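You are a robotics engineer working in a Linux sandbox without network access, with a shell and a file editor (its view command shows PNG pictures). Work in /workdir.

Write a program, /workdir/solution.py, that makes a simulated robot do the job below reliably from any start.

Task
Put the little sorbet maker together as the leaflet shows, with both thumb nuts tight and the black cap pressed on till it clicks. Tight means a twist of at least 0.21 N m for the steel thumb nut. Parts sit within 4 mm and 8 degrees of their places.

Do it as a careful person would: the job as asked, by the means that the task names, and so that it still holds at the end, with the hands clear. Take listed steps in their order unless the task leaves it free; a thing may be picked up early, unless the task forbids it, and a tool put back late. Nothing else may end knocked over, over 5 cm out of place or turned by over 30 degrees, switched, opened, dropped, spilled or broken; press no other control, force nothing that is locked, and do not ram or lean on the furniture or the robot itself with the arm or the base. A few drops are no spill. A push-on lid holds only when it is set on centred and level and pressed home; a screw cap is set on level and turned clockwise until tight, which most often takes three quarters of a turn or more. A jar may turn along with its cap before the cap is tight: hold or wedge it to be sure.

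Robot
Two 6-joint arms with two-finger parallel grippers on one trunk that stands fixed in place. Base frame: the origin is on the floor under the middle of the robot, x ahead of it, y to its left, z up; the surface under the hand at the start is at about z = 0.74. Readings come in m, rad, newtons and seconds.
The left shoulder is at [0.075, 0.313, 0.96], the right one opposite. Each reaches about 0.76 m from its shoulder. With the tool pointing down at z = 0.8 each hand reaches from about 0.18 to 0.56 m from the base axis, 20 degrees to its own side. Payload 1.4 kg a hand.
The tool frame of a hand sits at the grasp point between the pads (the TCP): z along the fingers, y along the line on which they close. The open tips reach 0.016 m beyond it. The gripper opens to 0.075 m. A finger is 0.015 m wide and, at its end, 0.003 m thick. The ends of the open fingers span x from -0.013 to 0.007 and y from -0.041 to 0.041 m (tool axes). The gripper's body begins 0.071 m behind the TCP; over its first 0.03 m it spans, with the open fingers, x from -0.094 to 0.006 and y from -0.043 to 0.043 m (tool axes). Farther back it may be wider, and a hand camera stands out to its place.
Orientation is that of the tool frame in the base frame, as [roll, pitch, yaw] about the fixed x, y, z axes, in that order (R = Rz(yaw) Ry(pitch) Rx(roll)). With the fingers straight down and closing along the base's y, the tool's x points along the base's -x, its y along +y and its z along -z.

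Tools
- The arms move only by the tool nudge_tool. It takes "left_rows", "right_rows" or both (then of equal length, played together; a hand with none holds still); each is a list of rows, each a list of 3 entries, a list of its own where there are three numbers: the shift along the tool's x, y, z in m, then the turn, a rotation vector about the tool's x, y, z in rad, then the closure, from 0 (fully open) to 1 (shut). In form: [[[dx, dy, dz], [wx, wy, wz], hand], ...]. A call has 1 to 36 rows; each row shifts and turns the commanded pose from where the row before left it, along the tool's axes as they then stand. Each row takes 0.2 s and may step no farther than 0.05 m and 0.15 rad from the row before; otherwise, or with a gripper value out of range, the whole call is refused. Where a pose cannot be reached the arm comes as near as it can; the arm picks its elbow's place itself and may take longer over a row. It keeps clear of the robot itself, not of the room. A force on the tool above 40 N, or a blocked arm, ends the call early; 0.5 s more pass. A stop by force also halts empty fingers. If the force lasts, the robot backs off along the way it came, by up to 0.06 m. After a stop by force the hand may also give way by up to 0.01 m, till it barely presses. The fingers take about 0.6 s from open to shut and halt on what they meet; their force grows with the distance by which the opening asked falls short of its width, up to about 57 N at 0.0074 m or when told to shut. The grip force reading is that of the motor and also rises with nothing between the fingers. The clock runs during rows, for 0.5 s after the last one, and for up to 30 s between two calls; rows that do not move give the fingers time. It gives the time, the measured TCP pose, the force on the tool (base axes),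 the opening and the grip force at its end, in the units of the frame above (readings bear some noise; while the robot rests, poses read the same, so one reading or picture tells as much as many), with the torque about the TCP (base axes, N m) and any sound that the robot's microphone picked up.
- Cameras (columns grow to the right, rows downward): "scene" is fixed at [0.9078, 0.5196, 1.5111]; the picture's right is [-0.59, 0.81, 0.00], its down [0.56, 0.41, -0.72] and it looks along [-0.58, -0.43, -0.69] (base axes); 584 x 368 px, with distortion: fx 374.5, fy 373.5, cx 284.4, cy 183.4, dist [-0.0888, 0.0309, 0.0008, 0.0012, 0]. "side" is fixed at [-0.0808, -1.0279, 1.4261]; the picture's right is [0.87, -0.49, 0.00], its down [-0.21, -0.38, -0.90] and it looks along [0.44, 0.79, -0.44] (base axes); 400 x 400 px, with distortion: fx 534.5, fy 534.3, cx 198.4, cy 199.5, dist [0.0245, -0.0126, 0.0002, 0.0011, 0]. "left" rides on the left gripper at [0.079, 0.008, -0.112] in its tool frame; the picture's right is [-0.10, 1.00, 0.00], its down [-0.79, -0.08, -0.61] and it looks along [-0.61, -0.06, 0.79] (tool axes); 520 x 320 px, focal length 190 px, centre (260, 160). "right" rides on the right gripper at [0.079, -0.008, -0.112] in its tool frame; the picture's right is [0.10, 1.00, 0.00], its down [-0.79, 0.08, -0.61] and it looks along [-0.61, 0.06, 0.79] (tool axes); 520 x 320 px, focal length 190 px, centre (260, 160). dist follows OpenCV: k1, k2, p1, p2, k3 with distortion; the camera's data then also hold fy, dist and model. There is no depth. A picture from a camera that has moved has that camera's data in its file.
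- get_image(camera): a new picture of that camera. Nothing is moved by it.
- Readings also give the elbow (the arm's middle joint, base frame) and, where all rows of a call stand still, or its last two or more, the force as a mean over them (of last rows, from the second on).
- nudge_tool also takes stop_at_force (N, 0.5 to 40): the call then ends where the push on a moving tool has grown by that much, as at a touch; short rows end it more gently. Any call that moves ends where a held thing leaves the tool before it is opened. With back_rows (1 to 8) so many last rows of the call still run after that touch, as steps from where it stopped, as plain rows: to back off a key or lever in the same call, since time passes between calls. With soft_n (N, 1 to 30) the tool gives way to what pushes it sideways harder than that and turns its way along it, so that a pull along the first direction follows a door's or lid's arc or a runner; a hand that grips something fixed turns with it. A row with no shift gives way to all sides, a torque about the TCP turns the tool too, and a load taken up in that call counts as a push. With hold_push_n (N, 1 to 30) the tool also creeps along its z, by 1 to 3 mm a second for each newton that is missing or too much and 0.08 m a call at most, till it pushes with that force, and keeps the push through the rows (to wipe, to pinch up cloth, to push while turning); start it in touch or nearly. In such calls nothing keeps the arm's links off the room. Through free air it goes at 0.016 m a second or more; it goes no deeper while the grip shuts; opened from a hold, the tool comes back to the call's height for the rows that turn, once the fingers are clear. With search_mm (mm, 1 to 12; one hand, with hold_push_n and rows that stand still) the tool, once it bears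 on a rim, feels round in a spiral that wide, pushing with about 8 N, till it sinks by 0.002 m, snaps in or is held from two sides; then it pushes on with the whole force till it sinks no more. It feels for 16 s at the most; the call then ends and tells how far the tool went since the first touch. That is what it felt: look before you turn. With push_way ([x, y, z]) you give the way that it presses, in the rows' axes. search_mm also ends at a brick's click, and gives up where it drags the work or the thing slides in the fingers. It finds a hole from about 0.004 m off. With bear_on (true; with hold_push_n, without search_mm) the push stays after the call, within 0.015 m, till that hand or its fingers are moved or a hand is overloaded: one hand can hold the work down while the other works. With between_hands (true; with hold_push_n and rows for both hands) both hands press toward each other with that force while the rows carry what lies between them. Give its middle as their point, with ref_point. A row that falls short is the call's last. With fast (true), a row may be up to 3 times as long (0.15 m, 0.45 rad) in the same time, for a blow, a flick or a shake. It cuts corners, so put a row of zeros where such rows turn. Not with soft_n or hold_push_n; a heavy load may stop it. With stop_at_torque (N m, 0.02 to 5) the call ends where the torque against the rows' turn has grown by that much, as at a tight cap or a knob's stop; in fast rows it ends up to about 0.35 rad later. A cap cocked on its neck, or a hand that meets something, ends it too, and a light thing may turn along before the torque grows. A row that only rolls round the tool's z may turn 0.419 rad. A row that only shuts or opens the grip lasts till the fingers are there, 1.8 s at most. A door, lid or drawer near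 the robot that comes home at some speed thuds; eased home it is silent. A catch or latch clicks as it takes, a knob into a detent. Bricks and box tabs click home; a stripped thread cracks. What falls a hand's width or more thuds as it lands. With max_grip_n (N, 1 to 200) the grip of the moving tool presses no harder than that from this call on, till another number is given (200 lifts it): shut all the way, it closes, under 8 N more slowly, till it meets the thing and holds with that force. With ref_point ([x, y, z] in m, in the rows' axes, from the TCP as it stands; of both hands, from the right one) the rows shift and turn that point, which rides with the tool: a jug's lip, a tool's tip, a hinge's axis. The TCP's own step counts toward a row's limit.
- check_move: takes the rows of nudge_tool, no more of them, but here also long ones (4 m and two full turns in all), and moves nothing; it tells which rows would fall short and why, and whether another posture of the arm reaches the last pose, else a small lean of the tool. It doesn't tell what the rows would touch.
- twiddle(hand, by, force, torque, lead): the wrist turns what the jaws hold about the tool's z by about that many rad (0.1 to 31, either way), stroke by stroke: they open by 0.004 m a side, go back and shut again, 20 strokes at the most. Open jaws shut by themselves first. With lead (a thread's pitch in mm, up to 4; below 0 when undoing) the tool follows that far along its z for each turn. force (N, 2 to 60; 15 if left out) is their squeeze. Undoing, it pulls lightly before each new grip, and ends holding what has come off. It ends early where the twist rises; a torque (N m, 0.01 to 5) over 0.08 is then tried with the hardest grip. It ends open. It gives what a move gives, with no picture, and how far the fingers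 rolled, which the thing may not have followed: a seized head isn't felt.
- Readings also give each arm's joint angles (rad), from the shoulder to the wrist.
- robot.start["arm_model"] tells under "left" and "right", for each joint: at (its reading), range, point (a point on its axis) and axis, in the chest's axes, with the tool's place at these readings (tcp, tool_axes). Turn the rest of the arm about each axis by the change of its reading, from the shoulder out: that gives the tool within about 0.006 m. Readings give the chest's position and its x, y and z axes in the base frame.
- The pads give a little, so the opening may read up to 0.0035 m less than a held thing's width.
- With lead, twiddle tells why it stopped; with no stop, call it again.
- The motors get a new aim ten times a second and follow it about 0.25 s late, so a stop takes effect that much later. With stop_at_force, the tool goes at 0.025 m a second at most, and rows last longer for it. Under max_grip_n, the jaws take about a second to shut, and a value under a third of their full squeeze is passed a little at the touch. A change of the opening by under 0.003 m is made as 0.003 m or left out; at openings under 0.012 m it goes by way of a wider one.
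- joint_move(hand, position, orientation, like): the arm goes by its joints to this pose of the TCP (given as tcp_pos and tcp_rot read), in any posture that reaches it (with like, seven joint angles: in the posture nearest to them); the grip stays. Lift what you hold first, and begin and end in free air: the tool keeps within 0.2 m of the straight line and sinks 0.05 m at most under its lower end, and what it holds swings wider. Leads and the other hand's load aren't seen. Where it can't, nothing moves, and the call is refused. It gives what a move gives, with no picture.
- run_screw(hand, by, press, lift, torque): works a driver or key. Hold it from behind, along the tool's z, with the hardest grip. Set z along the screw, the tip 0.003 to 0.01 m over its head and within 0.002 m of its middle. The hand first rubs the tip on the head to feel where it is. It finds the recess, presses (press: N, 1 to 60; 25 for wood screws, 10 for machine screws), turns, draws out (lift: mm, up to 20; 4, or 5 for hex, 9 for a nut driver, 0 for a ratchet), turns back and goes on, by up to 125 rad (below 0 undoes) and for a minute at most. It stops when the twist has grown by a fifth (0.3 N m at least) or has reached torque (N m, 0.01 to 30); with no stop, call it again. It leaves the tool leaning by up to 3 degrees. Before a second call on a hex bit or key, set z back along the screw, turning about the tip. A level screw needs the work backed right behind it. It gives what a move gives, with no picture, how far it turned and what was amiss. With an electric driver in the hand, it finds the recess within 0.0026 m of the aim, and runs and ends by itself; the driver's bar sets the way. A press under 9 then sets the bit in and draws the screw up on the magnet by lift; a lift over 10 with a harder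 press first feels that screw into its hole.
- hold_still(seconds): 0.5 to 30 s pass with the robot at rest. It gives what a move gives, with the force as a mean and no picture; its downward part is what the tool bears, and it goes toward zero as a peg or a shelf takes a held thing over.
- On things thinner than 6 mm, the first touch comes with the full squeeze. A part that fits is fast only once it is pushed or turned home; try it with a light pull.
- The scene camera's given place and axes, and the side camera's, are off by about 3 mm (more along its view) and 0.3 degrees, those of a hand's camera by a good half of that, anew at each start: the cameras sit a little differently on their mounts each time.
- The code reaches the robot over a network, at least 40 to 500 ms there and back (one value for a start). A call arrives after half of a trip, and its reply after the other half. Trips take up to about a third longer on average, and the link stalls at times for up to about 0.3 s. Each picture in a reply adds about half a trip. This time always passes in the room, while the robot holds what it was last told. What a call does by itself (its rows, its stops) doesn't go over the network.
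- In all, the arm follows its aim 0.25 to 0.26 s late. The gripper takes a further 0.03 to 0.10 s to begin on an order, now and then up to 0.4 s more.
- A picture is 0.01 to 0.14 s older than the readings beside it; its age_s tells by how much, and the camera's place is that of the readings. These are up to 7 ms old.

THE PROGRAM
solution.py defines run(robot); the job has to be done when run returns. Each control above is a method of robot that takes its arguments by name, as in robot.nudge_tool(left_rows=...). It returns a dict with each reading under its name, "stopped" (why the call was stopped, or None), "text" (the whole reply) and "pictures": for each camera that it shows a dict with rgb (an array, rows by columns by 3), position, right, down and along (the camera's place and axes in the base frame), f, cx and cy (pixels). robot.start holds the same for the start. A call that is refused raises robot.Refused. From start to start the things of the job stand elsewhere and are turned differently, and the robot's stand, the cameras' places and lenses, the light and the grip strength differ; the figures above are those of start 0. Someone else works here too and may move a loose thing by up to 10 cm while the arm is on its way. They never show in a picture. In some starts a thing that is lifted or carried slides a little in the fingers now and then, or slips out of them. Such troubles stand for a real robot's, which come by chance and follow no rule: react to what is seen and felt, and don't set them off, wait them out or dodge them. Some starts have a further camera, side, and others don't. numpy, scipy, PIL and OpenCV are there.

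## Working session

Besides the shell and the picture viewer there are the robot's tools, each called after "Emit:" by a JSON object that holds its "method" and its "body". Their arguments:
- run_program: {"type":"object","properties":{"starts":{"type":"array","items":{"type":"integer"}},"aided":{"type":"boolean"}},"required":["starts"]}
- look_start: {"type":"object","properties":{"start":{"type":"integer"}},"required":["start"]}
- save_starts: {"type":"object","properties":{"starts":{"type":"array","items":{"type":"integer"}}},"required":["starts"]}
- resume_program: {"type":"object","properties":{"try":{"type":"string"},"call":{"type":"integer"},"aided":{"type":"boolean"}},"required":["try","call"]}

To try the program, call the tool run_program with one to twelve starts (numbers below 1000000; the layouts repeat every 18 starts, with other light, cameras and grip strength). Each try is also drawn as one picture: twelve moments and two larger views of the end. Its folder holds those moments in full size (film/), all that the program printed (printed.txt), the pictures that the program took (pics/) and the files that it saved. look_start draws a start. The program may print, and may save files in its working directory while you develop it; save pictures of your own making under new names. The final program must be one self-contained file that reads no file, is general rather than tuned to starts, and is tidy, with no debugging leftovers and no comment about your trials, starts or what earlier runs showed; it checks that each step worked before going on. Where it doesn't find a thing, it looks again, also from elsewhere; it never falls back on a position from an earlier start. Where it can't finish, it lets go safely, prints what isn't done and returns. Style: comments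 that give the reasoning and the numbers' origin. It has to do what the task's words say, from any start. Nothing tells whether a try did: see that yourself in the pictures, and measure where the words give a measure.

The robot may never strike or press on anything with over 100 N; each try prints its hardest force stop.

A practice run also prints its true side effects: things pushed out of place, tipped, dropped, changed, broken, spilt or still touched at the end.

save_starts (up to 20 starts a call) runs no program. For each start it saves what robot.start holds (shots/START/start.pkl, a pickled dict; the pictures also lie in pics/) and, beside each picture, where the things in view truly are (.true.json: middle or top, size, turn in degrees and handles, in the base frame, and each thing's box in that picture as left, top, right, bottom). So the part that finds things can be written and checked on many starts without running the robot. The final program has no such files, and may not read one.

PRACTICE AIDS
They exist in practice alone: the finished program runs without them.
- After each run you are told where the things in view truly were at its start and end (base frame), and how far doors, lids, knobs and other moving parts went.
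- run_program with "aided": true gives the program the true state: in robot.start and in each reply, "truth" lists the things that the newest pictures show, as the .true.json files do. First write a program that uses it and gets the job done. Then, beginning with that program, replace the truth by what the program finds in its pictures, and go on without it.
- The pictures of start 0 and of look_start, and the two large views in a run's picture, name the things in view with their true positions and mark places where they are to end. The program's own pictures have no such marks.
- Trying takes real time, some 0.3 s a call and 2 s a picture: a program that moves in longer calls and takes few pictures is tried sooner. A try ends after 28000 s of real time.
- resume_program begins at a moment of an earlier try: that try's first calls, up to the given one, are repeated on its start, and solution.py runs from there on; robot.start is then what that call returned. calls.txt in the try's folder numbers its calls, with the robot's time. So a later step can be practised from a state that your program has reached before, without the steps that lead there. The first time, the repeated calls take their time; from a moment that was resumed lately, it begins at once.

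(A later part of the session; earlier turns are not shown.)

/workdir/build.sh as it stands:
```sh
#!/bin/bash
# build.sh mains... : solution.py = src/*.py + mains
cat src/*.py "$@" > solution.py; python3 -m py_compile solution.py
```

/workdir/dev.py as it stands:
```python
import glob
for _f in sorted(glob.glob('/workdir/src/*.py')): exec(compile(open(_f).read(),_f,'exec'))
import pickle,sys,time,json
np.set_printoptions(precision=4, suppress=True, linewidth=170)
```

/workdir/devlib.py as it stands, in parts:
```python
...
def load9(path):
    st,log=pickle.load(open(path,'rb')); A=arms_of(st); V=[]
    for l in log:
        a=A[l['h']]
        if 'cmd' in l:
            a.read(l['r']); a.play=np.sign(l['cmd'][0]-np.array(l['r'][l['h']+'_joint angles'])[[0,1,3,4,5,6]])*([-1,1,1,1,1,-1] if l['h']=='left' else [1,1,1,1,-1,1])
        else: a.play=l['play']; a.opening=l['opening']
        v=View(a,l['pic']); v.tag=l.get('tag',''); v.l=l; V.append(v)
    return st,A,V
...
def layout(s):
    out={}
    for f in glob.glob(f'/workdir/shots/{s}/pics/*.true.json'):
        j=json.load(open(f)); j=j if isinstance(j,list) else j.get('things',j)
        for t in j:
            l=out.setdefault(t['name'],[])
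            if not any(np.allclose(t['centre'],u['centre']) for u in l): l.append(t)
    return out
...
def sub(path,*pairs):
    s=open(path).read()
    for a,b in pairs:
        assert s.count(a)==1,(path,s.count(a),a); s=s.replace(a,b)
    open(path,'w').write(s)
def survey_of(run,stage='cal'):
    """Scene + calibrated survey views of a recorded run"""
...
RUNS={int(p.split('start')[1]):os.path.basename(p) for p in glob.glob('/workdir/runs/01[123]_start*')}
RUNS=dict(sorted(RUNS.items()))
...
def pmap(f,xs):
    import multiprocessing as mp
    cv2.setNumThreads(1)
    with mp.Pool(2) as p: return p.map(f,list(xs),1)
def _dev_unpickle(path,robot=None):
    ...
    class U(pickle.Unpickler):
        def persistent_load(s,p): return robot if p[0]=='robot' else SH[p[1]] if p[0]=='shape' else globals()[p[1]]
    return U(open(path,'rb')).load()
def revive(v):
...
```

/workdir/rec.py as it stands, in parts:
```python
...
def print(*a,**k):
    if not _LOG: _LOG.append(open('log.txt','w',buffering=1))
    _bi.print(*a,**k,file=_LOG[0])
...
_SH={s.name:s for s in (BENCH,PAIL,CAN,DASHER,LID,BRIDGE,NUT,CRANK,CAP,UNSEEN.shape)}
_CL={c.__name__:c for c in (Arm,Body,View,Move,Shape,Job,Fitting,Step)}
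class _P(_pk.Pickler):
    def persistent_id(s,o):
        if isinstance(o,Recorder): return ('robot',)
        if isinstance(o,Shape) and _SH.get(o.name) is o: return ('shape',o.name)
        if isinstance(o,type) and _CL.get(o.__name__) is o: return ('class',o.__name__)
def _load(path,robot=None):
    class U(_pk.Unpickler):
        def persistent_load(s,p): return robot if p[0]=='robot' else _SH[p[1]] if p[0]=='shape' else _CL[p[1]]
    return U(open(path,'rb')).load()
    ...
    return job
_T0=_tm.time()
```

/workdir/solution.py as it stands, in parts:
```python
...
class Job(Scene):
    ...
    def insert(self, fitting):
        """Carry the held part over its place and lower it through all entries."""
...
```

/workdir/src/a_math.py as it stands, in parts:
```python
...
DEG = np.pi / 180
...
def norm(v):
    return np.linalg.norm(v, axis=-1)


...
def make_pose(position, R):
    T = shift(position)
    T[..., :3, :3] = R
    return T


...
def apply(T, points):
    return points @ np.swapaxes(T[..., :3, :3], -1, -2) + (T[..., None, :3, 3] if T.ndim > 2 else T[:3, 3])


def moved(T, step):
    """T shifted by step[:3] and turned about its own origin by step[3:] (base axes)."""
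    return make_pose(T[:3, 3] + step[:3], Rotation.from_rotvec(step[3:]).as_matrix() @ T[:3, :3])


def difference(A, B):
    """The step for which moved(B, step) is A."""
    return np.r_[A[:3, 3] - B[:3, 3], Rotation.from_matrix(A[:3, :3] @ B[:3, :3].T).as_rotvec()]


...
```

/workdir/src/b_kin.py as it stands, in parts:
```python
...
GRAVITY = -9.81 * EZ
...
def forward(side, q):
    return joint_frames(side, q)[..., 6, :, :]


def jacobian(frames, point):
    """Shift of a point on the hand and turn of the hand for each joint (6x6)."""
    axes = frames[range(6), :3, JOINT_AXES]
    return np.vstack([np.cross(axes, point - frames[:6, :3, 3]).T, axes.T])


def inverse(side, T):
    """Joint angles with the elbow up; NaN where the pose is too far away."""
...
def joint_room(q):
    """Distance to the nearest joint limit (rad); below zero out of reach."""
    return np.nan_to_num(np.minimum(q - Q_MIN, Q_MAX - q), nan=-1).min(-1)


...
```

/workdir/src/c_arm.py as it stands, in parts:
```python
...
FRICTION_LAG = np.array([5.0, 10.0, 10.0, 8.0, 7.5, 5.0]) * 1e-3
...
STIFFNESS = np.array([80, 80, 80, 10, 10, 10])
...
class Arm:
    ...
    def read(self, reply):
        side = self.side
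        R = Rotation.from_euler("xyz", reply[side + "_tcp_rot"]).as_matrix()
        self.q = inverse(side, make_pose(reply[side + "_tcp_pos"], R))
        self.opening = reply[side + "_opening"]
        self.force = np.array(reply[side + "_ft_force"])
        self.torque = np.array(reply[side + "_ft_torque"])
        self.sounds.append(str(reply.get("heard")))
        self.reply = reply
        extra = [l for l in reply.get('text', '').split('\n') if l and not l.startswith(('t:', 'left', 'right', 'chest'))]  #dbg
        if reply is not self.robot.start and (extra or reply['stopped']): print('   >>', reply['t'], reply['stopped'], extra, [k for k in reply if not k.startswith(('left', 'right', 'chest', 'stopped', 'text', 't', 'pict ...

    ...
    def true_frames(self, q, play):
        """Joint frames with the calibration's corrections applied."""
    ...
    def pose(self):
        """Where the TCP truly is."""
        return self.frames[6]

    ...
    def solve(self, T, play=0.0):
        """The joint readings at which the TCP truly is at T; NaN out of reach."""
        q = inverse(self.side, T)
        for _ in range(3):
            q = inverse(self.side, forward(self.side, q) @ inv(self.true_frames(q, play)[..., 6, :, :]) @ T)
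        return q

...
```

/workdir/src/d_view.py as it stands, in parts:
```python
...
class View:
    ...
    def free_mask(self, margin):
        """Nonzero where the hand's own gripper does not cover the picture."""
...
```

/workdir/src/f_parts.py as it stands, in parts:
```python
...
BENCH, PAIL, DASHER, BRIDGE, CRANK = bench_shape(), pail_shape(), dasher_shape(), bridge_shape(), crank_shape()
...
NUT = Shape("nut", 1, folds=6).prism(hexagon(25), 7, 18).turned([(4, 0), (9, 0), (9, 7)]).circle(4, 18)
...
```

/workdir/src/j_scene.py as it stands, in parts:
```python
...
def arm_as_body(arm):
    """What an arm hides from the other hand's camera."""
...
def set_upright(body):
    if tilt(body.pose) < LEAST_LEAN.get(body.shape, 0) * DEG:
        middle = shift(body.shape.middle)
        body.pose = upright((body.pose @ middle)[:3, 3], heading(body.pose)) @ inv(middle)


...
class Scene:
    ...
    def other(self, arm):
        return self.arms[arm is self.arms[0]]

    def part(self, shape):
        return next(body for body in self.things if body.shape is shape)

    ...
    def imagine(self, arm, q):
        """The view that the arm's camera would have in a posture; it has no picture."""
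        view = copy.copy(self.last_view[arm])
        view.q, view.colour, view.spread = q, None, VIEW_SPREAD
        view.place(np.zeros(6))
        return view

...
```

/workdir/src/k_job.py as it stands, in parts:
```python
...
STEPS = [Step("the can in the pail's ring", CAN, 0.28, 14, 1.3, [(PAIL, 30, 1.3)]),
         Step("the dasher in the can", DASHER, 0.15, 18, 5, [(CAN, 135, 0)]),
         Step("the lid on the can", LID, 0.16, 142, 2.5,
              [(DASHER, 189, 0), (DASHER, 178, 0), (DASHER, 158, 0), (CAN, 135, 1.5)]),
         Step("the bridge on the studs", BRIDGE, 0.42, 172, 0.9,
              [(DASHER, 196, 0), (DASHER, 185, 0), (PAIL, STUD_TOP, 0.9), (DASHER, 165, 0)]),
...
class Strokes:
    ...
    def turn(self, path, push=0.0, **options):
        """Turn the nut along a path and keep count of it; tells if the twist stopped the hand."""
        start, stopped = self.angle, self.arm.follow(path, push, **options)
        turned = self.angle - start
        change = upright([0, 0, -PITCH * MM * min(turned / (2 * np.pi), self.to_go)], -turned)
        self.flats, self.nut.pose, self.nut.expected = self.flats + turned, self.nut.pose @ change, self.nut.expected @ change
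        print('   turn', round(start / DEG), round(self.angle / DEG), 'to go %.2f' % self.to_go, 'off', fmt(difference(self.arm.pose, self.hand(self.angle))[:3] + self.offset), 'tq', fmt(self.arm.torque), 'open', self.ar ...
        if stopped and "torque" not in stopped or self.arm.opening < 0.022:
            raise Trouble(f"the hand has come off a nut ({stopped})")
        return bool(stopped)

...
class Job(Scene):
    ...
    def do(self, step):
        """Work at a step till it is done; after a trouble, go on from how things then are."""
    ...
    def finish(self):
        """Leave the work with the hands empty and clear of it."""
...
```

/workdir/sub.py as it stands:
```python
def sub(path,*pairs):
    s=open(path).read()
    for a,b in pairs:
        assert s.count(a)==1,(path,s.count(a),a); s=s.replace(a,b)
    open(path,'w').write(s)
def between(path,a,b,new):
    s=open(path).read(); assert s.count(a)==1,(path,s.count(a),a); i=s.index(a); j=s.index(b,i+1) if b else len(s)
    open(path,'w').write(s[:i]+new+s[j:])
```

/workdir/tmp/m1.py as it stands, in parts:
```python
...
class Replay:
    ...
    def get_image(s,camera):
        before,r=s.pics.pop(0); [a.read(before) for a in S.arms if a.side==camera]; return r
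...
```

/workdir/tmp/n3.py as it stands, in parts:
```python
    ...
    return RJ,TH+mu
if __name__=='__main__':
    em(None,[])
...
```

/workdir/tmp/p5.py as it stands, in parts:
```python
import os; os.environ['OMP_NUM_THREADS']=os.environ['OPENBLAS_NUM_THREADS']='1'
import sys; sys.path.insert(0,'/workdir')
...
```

```bash
cd /workdir && cat src/g_fit.py src/f_parts.py
```

```text
# ----------------------------------------------------------------------------
# Fitting shapes to pictures. Most parts are bright steel that mirrors the room,
# so only edges count, whichever side of them is the lighter.
# ----------------------------------------------------------------------------
def edge_offsets(view, pixels, normals, reach):
    """For each point the likeliest edge across it: its offset (px) and strength (0 to 1)."""
    steps = np.arange(-np.ceil(2.5 * reach + 1.5), np.ceil(2.5 * reach + 1.5) + 0.1, 0.5)
    sideways = np.array([-1.0, 0, 1])[:, None, None, None] * (normals[:, ::-1] * [1, -1])[:, None]
    profile = sample(view.colour, pixels[:, None] + steps[:, None] * normals[:, None] + sideways).mean(0)
    slope, steps = norm(profile[:, 2:] - profile[:, :-2]), steps[2:-2]
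    before, middle, after = slope[:, :-2], slope[:, 1:-1], slope[:, 2:]
    strength = middle ** 2 / (middle ** 2 + view.faint ** 2) * ((middle > before) & (middle >= after))
    # A strong edge has a weak halo beside it, which must not be taken for one.
    strength *= np.minimum(1, 2 * middle / (maximum_filter1d(middle, 11, axis=1) + 1e-6)) ** 2
    pick = np.arange(len(pixels)), (strength * np.exp(-0.5 * (steps / reach) ** 2)).argmax(1)
    fine = 0.25 * (after - before)[pick] / np.maximum((2 * middle - before - after)[pick], 1e-6)
    return steps[pick[1]] + np.clip(fine, -0.25, 0.25), strength[pick]


def edge_equations(views, bodies, others, reach):
    """Normal equations for the poses of the cameras and then of the bodies.

    Each body gets a score (the share of its edges that is seen where it should
    be) and the number of its edge points in sight.
    """
    size = 6 * (len(views) + len(bodies))
    H, g = np.zeros((size, size)), np.zeros(size)
    for i, body in enumerate(bodies, len(views)):
        found = body.seen = 0.0
        for k, view in enumerate(views):
            points, pixels, normals, weights = visible_edges(view, body, [b for b in (*bodies, *others) if b is not body])
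            if len(points) == 0:
                continue
            # A view that is only planned has no picture; it is taken to show what it should.
            planned = view.colour is None
            offset, strength = (0 * weights, 0.7) if planned else edge_offsets(view, pixels, normals, reach)
            found += weights @ (strength * np.exp(-0.5 * (offset / 0.7) ** 2))
            body.seen += weights.sum()
            weights = weights * strength / (1 + (offset / reach) ** 2) ** 2 / (0.5 * reach) ** 2
            by_point = (normals[:, None] @ view.by_point(points))[:, 0]
            J = np.c_[-by_point, -np.cross(points - view.camera[:3, 3], by_point),
                      by_point, np.cross(points - body.position, by_point)]
            index = np.r_[6 * k:6 * k + 6, 6 * i:6 * i + 6]
            H[np.ix_(index, index)] += J.T * weights @ J
            g[index] -= J.T @ (weights * offset)
        body.score = found / (body.seen + 3)
    return H, g


def prior_equations(views, bodies, rests):
    """Normal equations that hold the cameras and the bodies to where they are expected."""
    J, misses = np.eye(6 * (len(views) + len(bodies))), list(rests)
    for i, body in enumerate(bodies, len(views)):
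        misses.append(difference(body.pose, body.base.pose @ body.expected if body.base else body.expected))
        if body.base:
            k = len(views) + bodies.index(body.base)
            J[6 * i:6 * i + 6, 6 * k:6 * k + 6] = -carried(body.position - body.base.position)
    weighted = J.T / np.concatenate([item.spread for item in (*views, *bodies)]) ** 2
    return weighted @ J, weighted @ np.concatenate(misses)


def fit(views, bodies, others=(), reaches=(3, 2, 1.5, 1, 1, 0.8), trust=1.0):
    """Move the bodies till their edges, which count by trust, lie on those in the pictures.

    The cameras may give a little too; returns their poses.
    """
    rests = np.zeros((len(views), 6))
    for reach in reaches:
        (H, g), (stiffness, pull) = edge_equations(views, bodies, others, reach), prior_equations(views, bodies, rests)
        steps = -np.linalg.solve(trust * H + stiffness, trust * g + pull).reshape(-1, 6)
        rests += steps[:len(views)]
        for view, rest in zip(views, rests):
            view.place(view.rest + rest)
        for body, step in zip(bodies, steps[len(views):]):
            body.pose = moved(body.pose, step)
    cameras = [view.camera for view in views]
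    for view in views:
        view.place(view.rest)
    return cameras


def edge_field(colour, faint):
    """Edge strength times (cos, sin) of twice the edge normal's angle; clutter averages out in it."""
    gx, gy = (cv2.Sobel(colour, cv2.CV_32F, *order, scale=1 / 8) for order in ((1, 0), (0, 1)))
    xx, yy, xy = (cv2.transform(product, np.ones((1, 3))) for product in (gx * gx, gy * gy, gx * gy))
    return np.dstack([xx - yy, 2 * xy]) / (cv2.dilate(xx + yy, np.ones((3, 3))) + faint ** 2)[..., None]


def doubled(normals):
    return np.c_[normals[:, 0] ** 2 - normals[:, 1] ** 2, 2 * normals[:, 0] * normals[:, 1]]


def search(views, shape, poses, shifts, others=()):
    """Try each pose with each shift (base axes); returns the best pose and its score."""
    scores = np.zeros((len(poses), len(shifts)))
    for score, pose in zip(scores, poses):
        total = 3.0
        for view in views:
            points, pixels, normals, weights = visible_edges(view, Body(shape, pose), others)
            if len(points) < 5:
                continue
            # Over a small range the outline only moves in the picture, so one map serves all shifts.
            middle = points.mean(0)
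            moves = view.project(middle + shifts)[0] - view.project(middle)[0]
            margin = min(int(np.abs(moves).max()) + 2, 60)
            low = np.floor(pixels.min(0)).astype(int)
            template = np.zeros((*(pixels.max(0) - low + 2).astype(int)[::-1], 2), np.float32)
            np.add.at(template, tuple(np.round(pixels - low).astype(int).T[::-1]), weights[:, None] * doubled(normals))
            size = np.array(template.shape[1::-1]) + 2 * margin
            window = cv2.warpAffine(view.field, np.c_[np.eye(2), margin - low], size, flags=cv2.INTER_NEAREST)
            score += sample(cv2.matchTemplate(window, template, cv2.TM_CCORR), moves + margin)
            total += weights.sum()
        score /= total
    i, k = np.unravel_index(scores.argmax(), scores.shape)
    return shift(shifts[k]) @ poses[i], scores[i, k]


def reconsider(views, body, guesses, others):
    """One of many poses near body's, if the pictures clearly favour it; else None."""
    scores = np.zeros(len(guesses))
    for view in views:
        points, _, normals, weights = visible_edges(view, body, others)
        every = len(points) // 150 + 1
        points, signs = apply(inv(body.pose), points[::every]), (every * weights[:, None] * doubled(normals))[::every]
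        for part in np.array_split(np.arange(len(guesses)), len(guesses) // 1000 + 1):
            scores[part] += (sample(view.field, view.project(apply(guesses[part], points))[0]) * signs).sum((1, 2))
    old, new = (Body(body.shape, pose, [0.0012] * 3 + [0.015] * 3) for pose in (body.pose, guesses[scores.argmax()]))
    for each in (old, new):
        fit(views, [each], others, trust=0.2)
    print('  reconsider', fmt(difference(old.pose, body.pose)), round(old.score, 2), fmt(difference(new.pose, body.pose)), round(new.score, 2), round(new.seen))  #dbg
    return new.pose if new.score > old.score + 0.03 + 0.5 / np.sqrt(new.seen + 1) else None


def slides(shape):
    """Ways in which a part can slide between the pads (tool frame), a millimetre apart."""
    x, z, turn = grid([0.008, 0.008, 0.12 * shape.size], MM).T
    return shift(np.c_[x, 0 * x, z]) @ spin(1, turn / shape.size)


class Plan:
    """The pictures laid over each other on level planes. An edge shows sharply only at its true height."""
    CELL, LAYER = 2 * MM, 3 * MM
    BORDER = 65     # empty cells all round, for shapes that stick out of the plan

    def __init__(self, views, low, high):
        self.views, self.layers = views, {}
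        self.low, self.size = np.array(low), np.ceil((np.array(high) - low) / self.CELL).astype(int)

    def layer(self, k):
        """At the height k * LAYER, maps (per cent) of level edges in 4 directions, of upright edges and of the tints.

        An edge that runs square to a map's direction counts below zero in it.
        """
        if k in self.layers:
            return self.layers[k]
        size, corner = self.size, np.r_[self.low, k * self.LAYER]
        total, count = np.zeros((6, *size[::-1]), np.float32), np.zeros(size[::-1], np.float32)
        for view in self.views:
            away = corner - view.camera[:3, 3]
            x, y = np.meshgrid(*(np.float32(away[i] + self.CELL * np.arange(size[i])) for i in (0, 1)), sparse=True)
            R = view.camera[:3, :3]
            lens = np.array([[view.f, 0, view.centre[0]], [0, view.f, view.centre[1]], [0, 0, 1]])
            warp = lens @ R.T @ np.c_[self.CELL * EX, self.CELL * EY, away]
            colour, tints, clear = (cv2.warpPerspective(image, warp, size, flags=cv2.WARP_INVERSE_MAP | cv2.INTER_LINEAR)
                                    for image in (view.colour, view.tints, view.clear))
            # Steep views from near count most; what lies behind the camera does not count.
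            squared, height = x * x + y * y + np.float32(1e-4), float(max(-away[2], 1e-3))
            weight = height / (squared + (height ** 2 + 0.01)) ** 1.5 * (clear > 252)
            weight *= float(R[0, 2]) * x + float(R[1, 2]) * y > 0.03 + height * R[2, 2]
            cos, sin = np.moveaxis(edge_field(colour, view.faint), 2, 0) * weight
            # An upright edge points away from the spot under the camera.
            total[:3] += [cos, sin, ((y * y - x * x) * cos - 2 * x * y * sin) / squared]
            total[3:] += np.moveaxis(tints, 2, 0) * (weight / 255)
            count += weight
        cos, sin, *others = (cv2.GaussianBlur(100 * t / (count + 3), (0, 0), 0.7) for t in total)
        maps = np.int8(np.round([cos, 0.707 * (cos + sin), sin, 0.707 * (sin - cos), *others]))
        self.layers[k] = np.pad(maps, ((0, 0), (self.BORDER,) * 2, (self.BORDER,) * 2))
        return self.layers[k]

    def scan(self, shape, poses, others, count):
        """Slide the poses (given at x = y = 0) over the plan; returns the likeliest few free places."""
        best, which = np.zeros(self.size[::-1], np.float32), np.zeros(self.size[::-1], int)
        for i, pose in enumerate(poses):
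            eye = apply(inv(pose), pose[:3, 3] + [-0.4, 0, 1])
            points, tangents = shape.edges_from(eye)
            keep = ~shape.hides(eye, points)
            points, tangents = points[keep], tangents[keep] @ pose[:3, :3].T
            # Directions 4 to 7 are square to 0 to 3; then come upright edges and the tints.
            steep = np.abs(tangents[:, 2]) > 0.8
            maps = np.where(steep, 8, np.round(np.arctan2(tangents[:, 0], -tangents[:, 1]) / np.pi * 8).astype(int) % 8)
            # Signs of each kind must show, or any straight line on the table would pass for a part.
            kinds = [(points[own], maps[own], own.mean() ** 0.5)
                     for own in (steep, ~steep & ((maps + 2) % 8 < 4), ~steep & ((maps + 2) % 8 >= 4)) if own.any()]
            kinds += [(spots, np.full(len(spots), 9 + tint), 0.4) for tint, spots in shape.spots.items()]
            score = 0
            for points, maps, weight in kinds:
                picks = np.unique(np.linspace(0, len(points) - 1, 60).astype(int))
                cells = np.round(apply(pose, points[picks]) / [self.CELL, self.CELL, self.LAYER]).astype(int)
                total = np.zeros(self.size[::-1], np.int16)
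                for (x, y, k), m in zip(cells + [self.BORDER, self.BORDER, 0], maps[picks]):
                    window = self.layer(k)[m - 4 * (m >= 4), y:y + self.size[1], x:x + self.size[0]]
                    (np.subtract if 4 <= m < 8 else np.add)(total, window, out=total)
                score = score + weight * cv2.log(np.maximum(total, 0) / np.float32(100 * len(picks)) + np.float32(0.03))
            score = np.exp(score / sum(weight for *_, weight in kinds))
            which[score > best] = i
            best = np.maximum(best, score)
        y, x = np.nonzero(best == cv2.dilate(best, np.ones((9, 9))))
        places = (shift(*(self.low + self.CELL * np.array([x[k], y[k]])), 0) @ poses[which[y[k], x[k]]]
                  for k in np.argsort(-best[y, x])[:500])
        return list(itertools.islice((pose for pose in places if has_room(shape, pose, others)), count))


def has_room(shape, pose, others):
    """Whether a shape's middle keeps out of the other things."""
    middle = apply(pose, shape.hull.mean(0, keepdims=True))
    return all(other.shape.distance(apply(inv(other.pose), middle))[0] > 2 * MM for other in others)


def tinted(views, body):
    """How well the tint that shows least is seen where the body should have it (0 to 1)."""
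    shares = [1.0]
    for tint, spots in body.shape.spots.items():
        pixels = [view.project(apply(body.pose, spots))[0] for view in views]
        clear = np.array([sample(view.clear, p) for view, p in zip(views, pixels)]) / 255
        seen = np.array([sample(view.tints, p)[:, tint] for view, p in zip(views, pixels)]) / 255
        shares.append((clear * seen).sum() / (clear.sum() + 0.1))
    return min(shares)


def best_views(views, body, others, count):
    """The views that show most of a body."""
    shown = [visible_edges(view, body, others)[3].sum() for view in views]
    return [views[k] for k in np.argsort(shown)[::-1][:count] if shown[k] > 3]


def refine(views, shape, pose, others, reach=0.006, turn=0.0):
    """The body that fits best within about reach (m) and turn (rad) of pose."""
    views = best_views(views, Body(shape, pose), others, 7)
    middle = shift(shape.middle)
    turns = grid([turn, turn, turn * (shape.folds > 0)], max(turn, 1e-3))
    poses = [pose @ moved(middle, np.r_[0, 0, 0, t]) @ inv(middle) for t in turns]
    pose, _ = search(views, shape, poses, grid([reach] * 3, max(reach / 8, MM)), others)
    body = Body(shape, pose, [0.004] * 3 + [0.1] * 3)
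    fit(views, [body], others)
    return body

# ----------------------------------------------------------------------------
# The parts, measured (mm) by fitting these shapes to close pictures of them.
# Each has its origin under its axis and z up, as it is to sit in the end.
# ----------------------------------------------------------------------------
TABLE = 0.74
STUD_X, STUD_TOP = 98, 197


def pail_shape():
    pail = Shape("pail", 2.5, folds=2)
    pail.turned([(0, 0), (71, 0), (83, 141), (74, 141), (63, 14), (0, 14)], smooth=[4])
    for radius, z in ((73, 16), (74, 31), (80.5, 106), (81.5, 120)):     # the two hoops
        pail.circle(radius, z)
    pail.turned([(51, 14), (51, 30), (43.3, 30), (43.3, 14)], smooth=[0, 3])    # the ring for the can
    for side in (1, -1):
        pail.box(sorted((80 * side, 113 * side)), 28.5, (159, 172))
        pail.box(sorted((80 * side, 88 * side)), 28, (87, 159))
        pail.turned([(4, 172), (4, STUD_TOP - 0.5), (0, STUD_TOP - 0.5)], at=(STUD_X * side, 0))
    return pail.paint(GREEN, [(x, y, 166) for x in (-106, -87, 87, 106) for y in (-9, 9)])


def dasher_shape():
    dasher = Shape("dasher", folds=2).turned([(5.8, 12), (5.8, 165), (0, 165)], smooth=[0])
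    dasher.box(9, 9, (165, 185)).turned([(3.4, 185), (3.4, 196), (0, 196)])
    dasher.box(72, 6, (0, 12)).box(6, 72, (0, 12)).box(48.6, 5.3, (87, 96)).box(5.3, 48.6, (51, 60))
    for side in (1, -1):
        blade = sorted((24.3 * side, 36.1 * side))
        dasher.box(blade, 6.4, (12, 102)).box(6.4, blade, (12, 66))
    return dasher


def bridge_shape():
    bridge = Shape("bridge", 2, folds=2).box(224, 30, (0, 12))
    for x, radius in ((-STUD_X, 4.9), (0, 7), (STUD_X, 4.9)):
        bridge.circle(radius, 0, (x, 0)).circle(radius, 12, (x, 0))
    return bridge.paint(GREEN, [(x, y, 8) for x in (-80, -55, -25, 25, 55, 80) for y in (-7, 7)])


def crank_shape():
    crank = Shape("crank", 1.2, folds=1).box(24, 24, (0, 18)).box((12, 73.5), 13.7, (11, 17))
    crank.outline(rectangle(10, 10), 0).outline(rectangle(10, 10), 18)
    crank.paint(GREEN, [(-8, 0, 9), (0, 8, 9), (0, -8, 9), (20, 0, 14), (35, 0, 14)])
    crank.paint(RED, [(66, 0, z) for z in (32, 40, 48, 56)])
    return crank.turned([(5.5, 17), (11, 34.5), (11, 57), (6, 66), (0, 66)], at=(66, 0), smooth=[1])


def bench_shape():
    """The fixed board for the small parts, and what stands round it and must be left alone."""
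    bench = Shape("bench", 4, folds=1).box((-160, 30), 250, (0, 8))
    for x, y, top in (((-20, 20), (55, 65), 20), ((-20, 20), (-65, -55), 20), ((-82, -42), (-42, -32), 19)):
        bench.box(x, y, (8, top))
    bench.box((-172, -122), (190, 480), (0, 8)).circle(68, 4, (-27, 256)).edge((67, -270, 0), (67, 150, 0))
    # The other kit's roof, column and small parts, and the other leaflets, which lean toward the robot.
    for x, y, top in (((-97, 43), (186, 326), 36), ((-164, -130), (202, 234), 94), ((-165, -129), (245, 480), 40),
                      ((67, 300), (-750, -272), 268), ((67, 300), (152, 650), 268)):
        bench.slab(x, y, (0, top))
    # Our leaflet leans back.
    bench.block(np.array([(x, y, z) for y in (-272, 152) for x, z in ((67, 0), (255, 268), (300, 268), (300, 0))]) * MM)
    return bench


BENCH, PAIL, DASHER, BRIDGE, CRANK = bench_shape(), pail_shape(), dasher_shape(), bridge_shape(), crank_shape()
BOARD = Shape("board", 2, folds=1).box((-160, 30), 250, (0, 8))
CAN = Shape("can", 2).turned([(0, 0), (42, 0), (42, 135), (40, 135), (40, 4), (0, 4)], smooth=[4])
LID = Shape("lid").turned([(0, 0), (38.5, 0), (38.5, 7), (46, 7), (46, 10.5), (14, 10.5), (14, 27), (6.7, 27),
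                           (6.7, 0)], smooth=[2, 8])
NUT = Shape("nut", 1, folds=6).prism(hexagon(25), 7, 18).turned([(4, 0), (9, 0), (9, 7)]).circle(4, 18)
CAP = Shape("cap", 1).turned([(0, 0), (10.8, 0), (10.8, 14.5), (9.3, 17), (5.5, 19.2), (0, 20.2)], smooth=[2, 3, 4])
CAP.paint(BLACK, grid([5, 5, 0], 5) + [0, 0, 10])


def level_axes(step, end=180):
    angle = np.arange(0, end, step) * DEG
    return np.c_[np.cos(angle), np.sin(angle), 0 * angle]


# The can is wider than the gripper opens, so it is taken by its wall. A higher cost marks a less firm hold.
CAN.pinch((41, 0, 124), EX, 2)
DASHER.pinch((0, 0, 154), level_axes(15), 12)
LID.pinch((0, 0, 20), EX, 28)
BRIDGE.pinch((0, 0, 7), EY, 30).pinch((0, 0, 6), EZ, 12, cost=3)
CRANK.pinch((0, 0, 11), EY, 24).pinch((66, 0, 46), level_axes(15), 22, cost=6).pinch((0, 0, 9), EZ, 18, cost=6)
# On the corners that the pictures show of a nut the fingers close to 25 mm and hold flat; on its sides, only to 28.
NUT.pinch((0, 0, 13), EX, 28.9).pinch((0, 0, 12.5), EY, 28.9, cost=3)
CAP.pinch((0, 0, 10), EX, 22)
```

```bash
cd /workdir && cat src/d_view.py | sed -n 1,125p; grep -n "class Body" -A25 src/e_shape.py; grep -rn resting_pose src | head
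```

```text
# ----------------------------------------------------------------------------
# Pictures of the hand cameras, and the calibration of the arms from them.
# ----------------------------------------------------------------------------
# A finger in slices from its tip: z, from x, to x, thickness (tool frame, mm).
FINGER = np.array([[16, -5, 5, 3], [0, -13, 7, 7], [-55, -64, 13, 25], [-69, -94, 13, 27]]) * MM


def gripper_corners(opening):
    """Corners of the two fingers and of the gripper's body (tool frame)."""
    finger = np.array([[x, opening / 2 + y, z] for z, *xs, thick in FINGER for x in xs for y in (0, thick)])
    body = np.array(list(itertools.product([-0.094, 0.01], [-0.043, 0.043], [-0.069, -0.105])))
    return [finger, finger * [1, -1, 1], body]


GREEN, RED, BLACK = range(3)
# What the calibration leaves unexplained in a picture's pose (m, rad): in its own postures, and in far other ones.
VIEW_SPREAD = np.array([0.4 * MM] * 3 + [0.0008] * 3)
LOOSE_VIEW = np.array([2.5 * MM] * 3 + [0.008] * 3)


class View:
    """A picture of a hand's camera, with the state of the arm when it was taken."""

    def __init__(self, arm, picture):
        self.arm, self.rgb, self.f = arm, picture["rgb"], picture["f"]
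        # Array indices count from the middle of the first pixel.
        self.centre = np.array([picture["cx"], picture["cy"]]) - 0.5
        self.reading = camera_pose(picture)
        self.skew = difference(self.reading, forward(arm.side, arm.q) @ camera_mount(arm.side))
        self.q, self.play, self.opening = arm.angles(self.reading), arm.play.copy(), arm.opening
        self.rest = np.zeros(6)
        self.place(self.rest)
        self.spread, self.blockers = VIEW_SPREAD, []
        self.clear = np.pad(self.free_mask(3)[2:-2, 2:-2], 2)
        # Lightness and colour; the colour counts extra, as green on grey differs in little else.
        smooth = cv2.GaussianBlur(self.rgb.astype(np.float32), (0, 0), 0.6)
        self.colour = cv2.cvtColor(smooth, cv2.COLOR_RGB2YCrCb) * np.float32([1, 1.5, 1.5])
        # How green, red and black each pixel is, up to 255. Wood has under 2.2 times as much red as green.
        r, g, b = np.moveaxis(smooth, 2, 0)
        tints = 14 * (g - r) / (r + g + 20) - 0.7, 8 * (r - 2.2 * g) / (r + g + b + 20) - 0.25, 2.5 - smooth.max(2) / 35
        self.tints = np.uint8(255 * np.clip(np.dstack(tints), 0, 1))
        self.faint = 5.0        # step in colour per pixel at which an edge counts half
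        self.field = cv2.GaussianBlur(edge_field(self.colour, self.faint) * (self.clear > 0)[..., None], (0, 0), 0.8)

    def place(self, rest):
        """Set the camera's pose from the calibration and a small rest beyond it."""
        self.frames = self.arm.true_frames(self.q, self.play)
        self.camera = moved(self.frames[6] @ self.arm.mount(), rest)
        self.tool = self.camera @ inv(self.arm.mount())

    def set_camera(self, camera):
        self.rest = difference(camera, self.frames[6] @ self.arm.mount())
        self.place(self.rest)

    def by_errors(self):
        """Derivative of the camera's pose by the arm's calibration unknowns."""
        position, R = self.camera[:3, 3], self.tool[:3, :3]
        joints = jacobian(self.frames, position)
        foot = carried(position - SHOULDER[self.arm.side])
        return np.hstack([joints, joints * gravity_torque(self.frames), foot, np.kron(np.eye(2), R)])

    def project(self, points):
        """Pixels and depths of points in the base frame."""
        c = (points - self.camera[:3, 3]) @ self.camera[:3, :3]
        return c[..., :2] / np.maximum(c[..., 2:], 1e-3) * self.f + self.centre, c[..., 2]

    def rays(self, pixels):
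        c = np.concatenate([(pixels - self.centre) / self.f, np.ones(pixels.shape[:-1] + (1,))], -1)
        return unit(c @ self.camera[:3, :3].T)

    def by_point(self, points):
        """Derivative of the pixels by the points: shape (n, 2, 3)."""
        R = self.camera[:3, :3]
        c = (points - self.camera[:3, 3]) @ R
        z = np.maximum(c[:, 2], 1e-3)[:, None, None]
        return self.f / z * (R.T[None, :2] - c[:, :2, None] / z * R[:, 2])

    def free_mask(self, margin):
        """Nonzero where the hand's own gripper does not cover the picture."""
        mask = np.full(self.rgb.shape[:2], 255, np.uint8)
        for corners in gripper_corners(self.opening):
            pixels = self.project(apply(self.tool, corners))[0]
            cv2.fillConvexPoly(mask, cv2.convexHull(np.round(pixels).astype(np.int32)), 0)
        mask[280:, 150:370] = 0     # the wrist behind the body
        return cv2.erode(mask, cv2.getStructuringElement(cv2.MORPH_ELLIPSE, (2 * margin + 1,) * 2))


def find_features(view):
    sift = cv2.SIFT_create(1500, contrastThreshold=0.02, enable_precise_upscale=True)
    keys, codes = sift.detectAndCompute(cv2.cvtColor(view.rgb, cv2.COLOR_RGB2GRAY), view.free_mask(9))
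    return np.array([key.pt for key in keys]), np.sqrt(codes / codes.sum(1, keepdims=True))


def match_features(a, b, features_a, features_b, gate):
    """Index pairs of like features whose rays pass each other within gate (rad)."""
    (pixels_a, codes_a), (pixels_b, codes_b) = features_a, features_b
    rays_a, rays_b = a.rays(pixels_a), b.rays(pixels_b)
    base = unit(b.camera[:3, 3] - a.camera[:3, 3])
    possible = ((np.abs(unit(np.cross(base, rays_a)) @ rays_b.T) < gate) & (rays_a @ rays_b.T > 0.5)
                & ((rays_a @ base)[:, None] - rays_b @ base > -gate))
    cost = np.where(possible, 2 - 2 * codes_a @ codes_b.T, 4)
    best, second = np.partition(cost, 1, axis=1)[:, :2].T
    partner = cost.argmin(1)
    i = np.flatnonzero((best < 0.64 * second) & (best < 0.22) & (cost.argmin(0)[partner] == np.arange(len(cost))))
    j = partner[i]
    if gate > 0.05:
        # While the poses are still degrees off, the pairs must agree among themselves.
        if len(i) < 15:
            return i[:0], j[:0]
        _, agree = cv2.findEssentialMat((pixels_a[i] - a.centre) / a.f, (pixels_b[j] - b.centre) / b.f, np.eye(3),
                                        cv2.USAC_ACCURATE, 0.999, 0.8 / a.f)
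        keep = agree[:, 0] > 0 if agree is not None and agree.sum() >= 12 else np.zeros(len(i), bool)
        i, j = i[keep], j[keep]
    return i, j


def feature_tracks(views, features, gate):
    """Features that show the same point: view index, point index and pixel of each."""
    starts = np.cumsum([0] + [len(pixels) for pixels, _ in features])
    links = [np.zeros((0, 2), int)]
    for m, n in itertools.combinations(range(len(views)), 2):
        if views[m].camera[:3, 2] @ views[n].camera[:3, 2] > 0.4:
            i, j = match_features(views[m], views[n], features[m], features[n], gate)
            links.append(np.c_[i + starts[m], j + starts[n]])
163:class Body:
164-    """A shape at a pose.
165-
166-    For a fit it also has the pose at which it is expected (in the frame of its base, if it rides
167-    on one) and the spread (m, rad; base axes) that it may have about that.
168-    """
169-
170-    def __init__(self, shape, pose, spread=None, expected=None, base=None):
171-        self.shape, self.pose, self.spread = shape, pose, spread
172-        self.expected, self.base = pose if expected is None else expected, base
173-        self.score = self.seen = 0.0
174-        self.lost = False       # whether it has to be looked for anew
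175-
176-    @property
177-    def position(self):
178-        return self.pose[:3, 3]
179-
180-
181-def in_sight(view, points, bodies):
182-    """Which points are in the picture and hidden neither by bodies nor by a hand."""
183-    pixels, depth = view.project(points)
184-    keep = (depth > 0.02) & (sample(view.clear, pixels) > 252)
185-    eye = view.camera[:3, 3]
186-    rays = unit(points - eye)
187-    for body in [*bodies, *view.blockers]:
188-        # Only rays that pass through the ball round a body need the exact test.
```

```bash
cd /workdir && python3 - <<'E'
from sub import *
sub('rec.py',
("_CL={c.__name__:c for c in (Arm,Body,View,Move,Shape,Job,Fitting,Step)}","_CL={c.__name__:c for c in (Arm,Body,View,Move,Shape,Job,Fitting,Strokes)}"),
("        if isinstance(o,type) and","        if isinstance(o,Step): return ('step',STEPS.index(o))\n        if isinstance(o,type) and"),
("_SH[p[1]] if p[0]=='shape' else _CL[p[1]]","_SH[p[1]] if p[0]=='shape' else STEPS[p[1]] if p[0]=='step' else _CL[p[1]]"),
("_T0=_tm.time()","""def final(job):
    import resource
    for c in ('scene','side'):
        try: job.robot.get_image(camera=c)
        except Exception: pass
    s='== end t %s calls %d real %.0f cpu %.0f rss %d'%(max(a.reply['t'] for a in job.arms),job.robot.n,_tm.time()-_T0,_tm.process_time(),resource.getrusage(resource.RUSAGE_SELF).ru_maxrss/1024)
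    print(s); _bi.print(s)
    for l in open('log.txt'):
        if 'Trouble' in l or 'Stopped' in l or 'Error' in l: _bi.print(l.strip()[:150])
_T0=_tm.time()"""))
sub('devlib.py',
("SH[p[1]] if p[0]=='shape' else globals()[p[1]]\n    return U","SH[p[1]] if p[0]=='shape' else STEPS[p[1]] if p[0]=='step' else globals()[p[1]]\n    return U"))
E
cat > mock.py <<'E'
"""Kinematic stand-in for the robot, to run the job's logic offline: python3 mock.py layout..."""
import os; os.environ['OMP_NUM_THREADS']=os.environ['OPENBLAS_NUM_THREADS']='1'
import sys; sys.path.insert(0,'/workdir')
import devlib, dev, traceback
from devlib import *
G=dev.__dict__
class Fake:
    Refused=ValueError
    def __init__(s,J):
        s.J=J; s.cmd={a.side:forward(a.side,a.q) for a in J.arms}; s.open={h:.075 for h in s.cmd}; s.t=0; s.calls=s.rows=s.pics=0; s.turn=0; s.start=None; s.width=.02; s.pushes=0; s.stack=[]; s.hold=None
    def reply(s,stopped=None,heard=None):
        r=dict(stopped=stopped,text='',t=round(s.t,1),heard=heard)
        for a in s.J.arms:
            h=a.side; q=inverse(h,s.cmd[h]); assert joint_room(q)>-0.02,('out of reach',h,q,s.stack)
            fr=a.true_frames(q,0.); q=q-a.bias-FRICTION_LAG*a.way+(a.load[3]*GRAVITY)@jacobian(fr,apply(fr[6],a.load[:3]))[:3]/STIFFNESS
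            if s.pushes: q=a.goal
            if 'on_pin' in s.stack and a.held: q=a.q+.3*(a.goal-a.q)
            T=forward(h,q)
            r.update({h+'_tcp_pos':T[:3,3],h+'_tcp_rot':Rotation.from_matrix(T[:3,:3]).as_euler('xyz'),h+'_opening':s.open[h],h+'_ft_force':[0,0,0],h+'_ft_torque':[0,0,.1+max(0,s.turn-6.1*2*np.pi)/DEG*.033],h+'_grasp_force':0,h+'_joint angles':[0]*7})
        return r
    def nudge_tool(s,left_rows=None,right_rows=None,stop_at_torque=None,**kw):
        h='left' if left_rows else 'right'; rows=left_rows or right_rows; assert 1<=len(rows)<=36; s.calls+=1; s.t+=.6
        s.stack=[f.name for f in traceback.extract_stack()]; s.pushes=s.pushes+1 if s.stack[-5:-3].count('press') or (s.stack[-5]=='press') else 0
        for d,w,c in rows:
            assert norm(np.array(d))<=.05 and norm(np.array(w))<=.15 and 0<=c<=1; s.rows+=1; s.t+=.2
            old=s.cmd[h]; s.cmd[h]=old@moved(np.eye(4),np.r_[d,w]); s.open[h]=max(.075*(1-c),s.width)
            if 'turn' in s.stack:
                s.turn-=difference(s.cmd[h],old)[5]
                if stop_at_torque and s.turn>6.1*2*np.pi: return s.reply('stopped: torque')
        return s.reply(heard='snap' if s.pushes==6 else None)
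    def joint_move(s,hand,position,orientation,like):
        s.calls+=1; s.t+=.9; s.stack=[]; s.pushes=0; s.cmd[hand]=make_pose(position,Rotation.from_euler('xyz',orientation).as_matrix()); return s.reply()
def make(s):
    S,V,tr=survey_of(RUNS[s],'lev'); J=Job.__new__(Job); J.__dict__.update(S.__dict__); R=J.robot=Fake(J); J.assembled=[J.part(PAIL)]; J.seated={}; out=[]
    for b in J.things: set_upright(b)
    for a in J.arms: a.robot=R; a.skew=np.zeros(6); J.last_view[a]=[v for v in V if v.arm is a][0]; a.read(R.reply())
    def look(arm):
        R.pics+=1; v=J.imagine(arm,arm.q); v.opening=arm.opening; v.clear=np.pad(v.free_mask(3)[2:-2,2:-2],2); v.blockers=[arm_as_body(J.other(arm))]; J.last_view[arm]=v; return v
    J.look=look; G['search']=lambda views,shape,poses,shifts,others=():(poses[len(poses)//2],.5); G['reconsider']=lambda *a:None
    G['print']=(lambda *a:out.append(' '.join(map(str,a))))
    g=J.reach_for
    def reach_for(move): R.width=(.025 if move.body.shape is NUT else max(move.width-.001,.004)) if move.width else 0; R.turn=0; g(move)
    J.reach_for=reach_for
    return J,R,out
def one(s):
    J,R,out=make(s); t0=time.process_time(); o=[]
    for step in STEPS:
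        try: J.do(step); o.append(step.shape.name+' %.0f'%R.t)
        except DeadEnd as e:
            o.append('FAILED %s'%e)
            if step not in J.seated:
                b=[b for b in J.things if b.shape is step.shape and b not in J.assembled][0]; b.base=J.part(PAIL); b.expected=step.seats[0]; b.spread=[1e-3]*6; b.pose=b.base.pose@b.expected; J.assembled.append(b)
        except Exception: o.append(traceback.format_exc()[-700:]); break
    else: J.finish()
    open(f'tmp/mock{s}.txt','w').write('\n'.join(out))
    return '%2d '%s+' | '.join(o)+' calls %d rows %d pics %d cpu %.0f'%(R.calls,R.rows,R.pics,time.process_time()-t0)+''.join('\n     '+l for l in out if l.startswith('Trouble'))[:600]
if __name__=='__main__': print('\n'.join(pmap(one,[int(x) for x in sys.argv[1:]] or RUNS)))
E
./build.sh rec.py && time python3 mock.py 7 10
```

```text
 7 FAILED the can does not sit right | dasher 995 | lid 1836 | FAILED no way was found to take the bridge | nut 2241 | nut 2539 | FAILED the crank does not sit right | cap 3415 calls 1535 rows 12292 pics 416 cpu 184
     Trouble: the can does not sit right t 58.0
     Trouble: the can does not sit right t 124.7
     Trouble: the can does not sit right t 189.2
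     Trouble: the can does not sit right t 259.7
     Trouble: the can does not sit right t 332.8
     Trouble: the can does not sit right t 404.1
     Trouble: the can does not sit right t 473.6
     Trouble: the can does not sit right t 539.5
     Trouble: the can does not sit right t 603.8
     Trouble: the can does not sit right t 664.3
     Trouble: the can does not sit right t 730.0
     Trouble: the can does not sit right t 800.1
     Trouble
10 can 53 | dasher 101 | FAILED the lid does not sit right | FAILED no way was found to take the bridge | nut 1988 | nut 2271 | crank 2394 | cap 2473 calls 1010 rows 9214 pics 292 cpu 149
     Trouble: the lid does not sit right t 162.8
     Trouble: the lid does not sit right t 223.7
     Trouble: the lid does not sit right t 286.0
     Trouble: the lid does not sit right t 344.7
     Trouble: the lid does not sit right t 405.4
     Trouble: the lid does not sit right t 464.7
     Trouble: the lid does not sit right t 530.2
     Trouble: the lid does not sit right t 592.5
     Trouble: the lid does not sit right t 650.6
     Trouble: the lid does not sit right t 709.1
     Trouble: the lid does not sit right t 772.2
     Trouble: the lid does not sit right t 834.1
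     Troubl
real	3m5.732s
user	5m34.206s
sys	0m0.426s
```

```bash
cd /workdir && sed -n 1,45p tmp/mock7.txt | cut -c1-230
```

```text
can right 1.8 width 2.0 pitch 36 36 sweep 0 t 0
  sighted can [0.0, 0.0, 0.0, 0.0, 0.0, 0.0] 0.69 161
  sighted pail [0.0, 0.0, 0.0, 0.0, 0.0, 0.0] 0.69 199
  sighted dasher [0.0, 0.0, 0.0, 0.0, 0.0, 0.0] 0.0 0
  sighted can [0.0, 0.0, 0.0, 0.0, 0.0, 0.0] 0.69 244
  sighted can [0.0, 0.0, 0.0, 0.0, 0.0, 0.0] 0.69 404
   arrive [0.0, 0.0, 0.0, 0.4, 0.4, -0.2] [-0.1, 0.2, -0.7, 0.8, 0.4, 0.4] [-0.0, 0.0, -0.0, 0.0, 0.0, 0.0]
  at pick [-0.0, -0.0, 0.0] [0.0, 0.0, -0.0, 0.5, 0.4, -0.2]
  closed [-0.0, -0.0, -0.0, 0.3, -0.4, -0.5] 0.004 0
  lifted [-1.4, -0.2, -1.6, -2.3, 6.2, 0.2] 0.004 [0, 0, 0]
  sighted pail [0.0, 0.0, 0.0, 0.0, 0.0, 0.0] 0.67 63
  observer options 60 [-0.95 -0.02  0.88  0.57  0.65  1.3 ] [-162.9, 149.8, 258.0] 1.1
  sighted pail [0.0, 0.0, 0.0, 0.0, 0.0, 0.0] 0.68 108
  measured can [0.6, -0.8, -0.2, -6.3, -4.3, -6.2] 0.69 267 [-2.0, 0.9, 163.6, -2.0, 10.0, -531.0] 
  measured pail [0.0, -0.2, 0.1, 0.0, 0.0, 0.0] 0.7 636 ([466.1, 60.3, 739.3], 0.0, [0.0, 0.0, 0.0, 0.0, 0.0, 0.0]) 
   arrive [-0.8, -0.8, -0.8, -2.9, 4.4, -1.0] [-0.2, 0.2, 1.0, 3.8, 0.2, 1.1] [0.0, -0.1, -0.0, -0.9, -0.0, -0.2]
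  sighted pail [0.0, 0.0, 0.0, 0.0, 0.0, 0.0] 0.69 335
  measured can [1.5, -1.6, -0.1, -11.1, -10.4, -6.1] 0.69 281 [-2.7, -0.1, 33.5, -10.1, 11.4, -531.8] 
  measured pail [0.1, -0.1, -0.1, -0.1, 0.1, 1.0] 0.7 813 ([466.2, 60.2, 739.2], 0.1, [0.0, 0.0, 0.0, 0.0, 0.0, 0.0]) 
    trim [[-3.3, -1.0]] [4.0]
    trim [[-2.3, -1.2]] [3.7]
    trim [[-2.0, -1.4]] [3.3]
    trim [[-2.1, -1.3]] [2.8]
    trim [[-2.0, -1.4]] [2.2]
    trim [[-2.2, -1.4]] [1.6]
    trim [[-2.0, -1.5]] [1.1]
    trim [[-2.4, -1.6]] [2.2]
    trim [[-2.1, -1.5]] [1.7]
  dip pail 30.0 [[-5.3, -4.1, -6.4]] [0, 0, 0]
  seat [-1.5, -1.8, -4.2, -5.1, 4.7, -1.7] [0, 0, 0]
  sighted pail [0.0, 0.0, 0.0, 0.0, 0.0, 0.0] 0.69 382
  measured can [0.0, 0.0, 0.0, 0.0, 0.0, 0.0] 0.69 387 [-1.9, 1.4, 9.8, 3.0, 6.5, -525.3] 
  measured pail [0.0, 0.0, 0.0, 0.0, 0.0, 0.0] 0.7 881 ([466.2, 60.2, 739.2], 0.0, [0.0, 0.0, 0.0, 0.0, 0.0, 0.0]) 
  adopt? [-1.9, 1.4, -4.2, 4.5, 5.4, -1.7]
Trouble: the can does not sit right t 58.0
  adopt? [-1.9, 1.4, -4.2, 4.5, 5.4, -1.7]
can left 0.4 width 2.0 pitch 24 24 sweep 0 t 61.8
  sighted can [0.0, 0.0, 0.0, 0.0, 0.0, 0.0] 0.69 210
  sighted pail [0.0, 0.0, 0.0, 0.0, 0.0, 0.0] 0.69 297
  sighted can [0.0, 0.0, 0.0, 0.0, 0.0, 0.0] 0.69 227
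  sighted can [0.0, 0.0, 0.0, 0.0, 0.0, 0.0] 0.7 437
   arrive [0.0, 0.0, -0.0, 0.2, 0.4, -0.2] [0.1, 0.5, -0.6, 0.7, -0.1, 0.3] [0.0, 0.0, -0.0, 0.0, -0.1, 0.1]
  at pick [0.0, 0.1, 0.0] [-0.0, -0.1, -0.0, 0.3, 0.4, -0.2]
  closed [0.0, 0.0, -0.0, -0.3, -0.4, -0.1] 0.004 0
  lifted [-1.8, -1.1, -0.5, 2.4, 3.6, -2.0] 0.004 [0, 0, 0]
```

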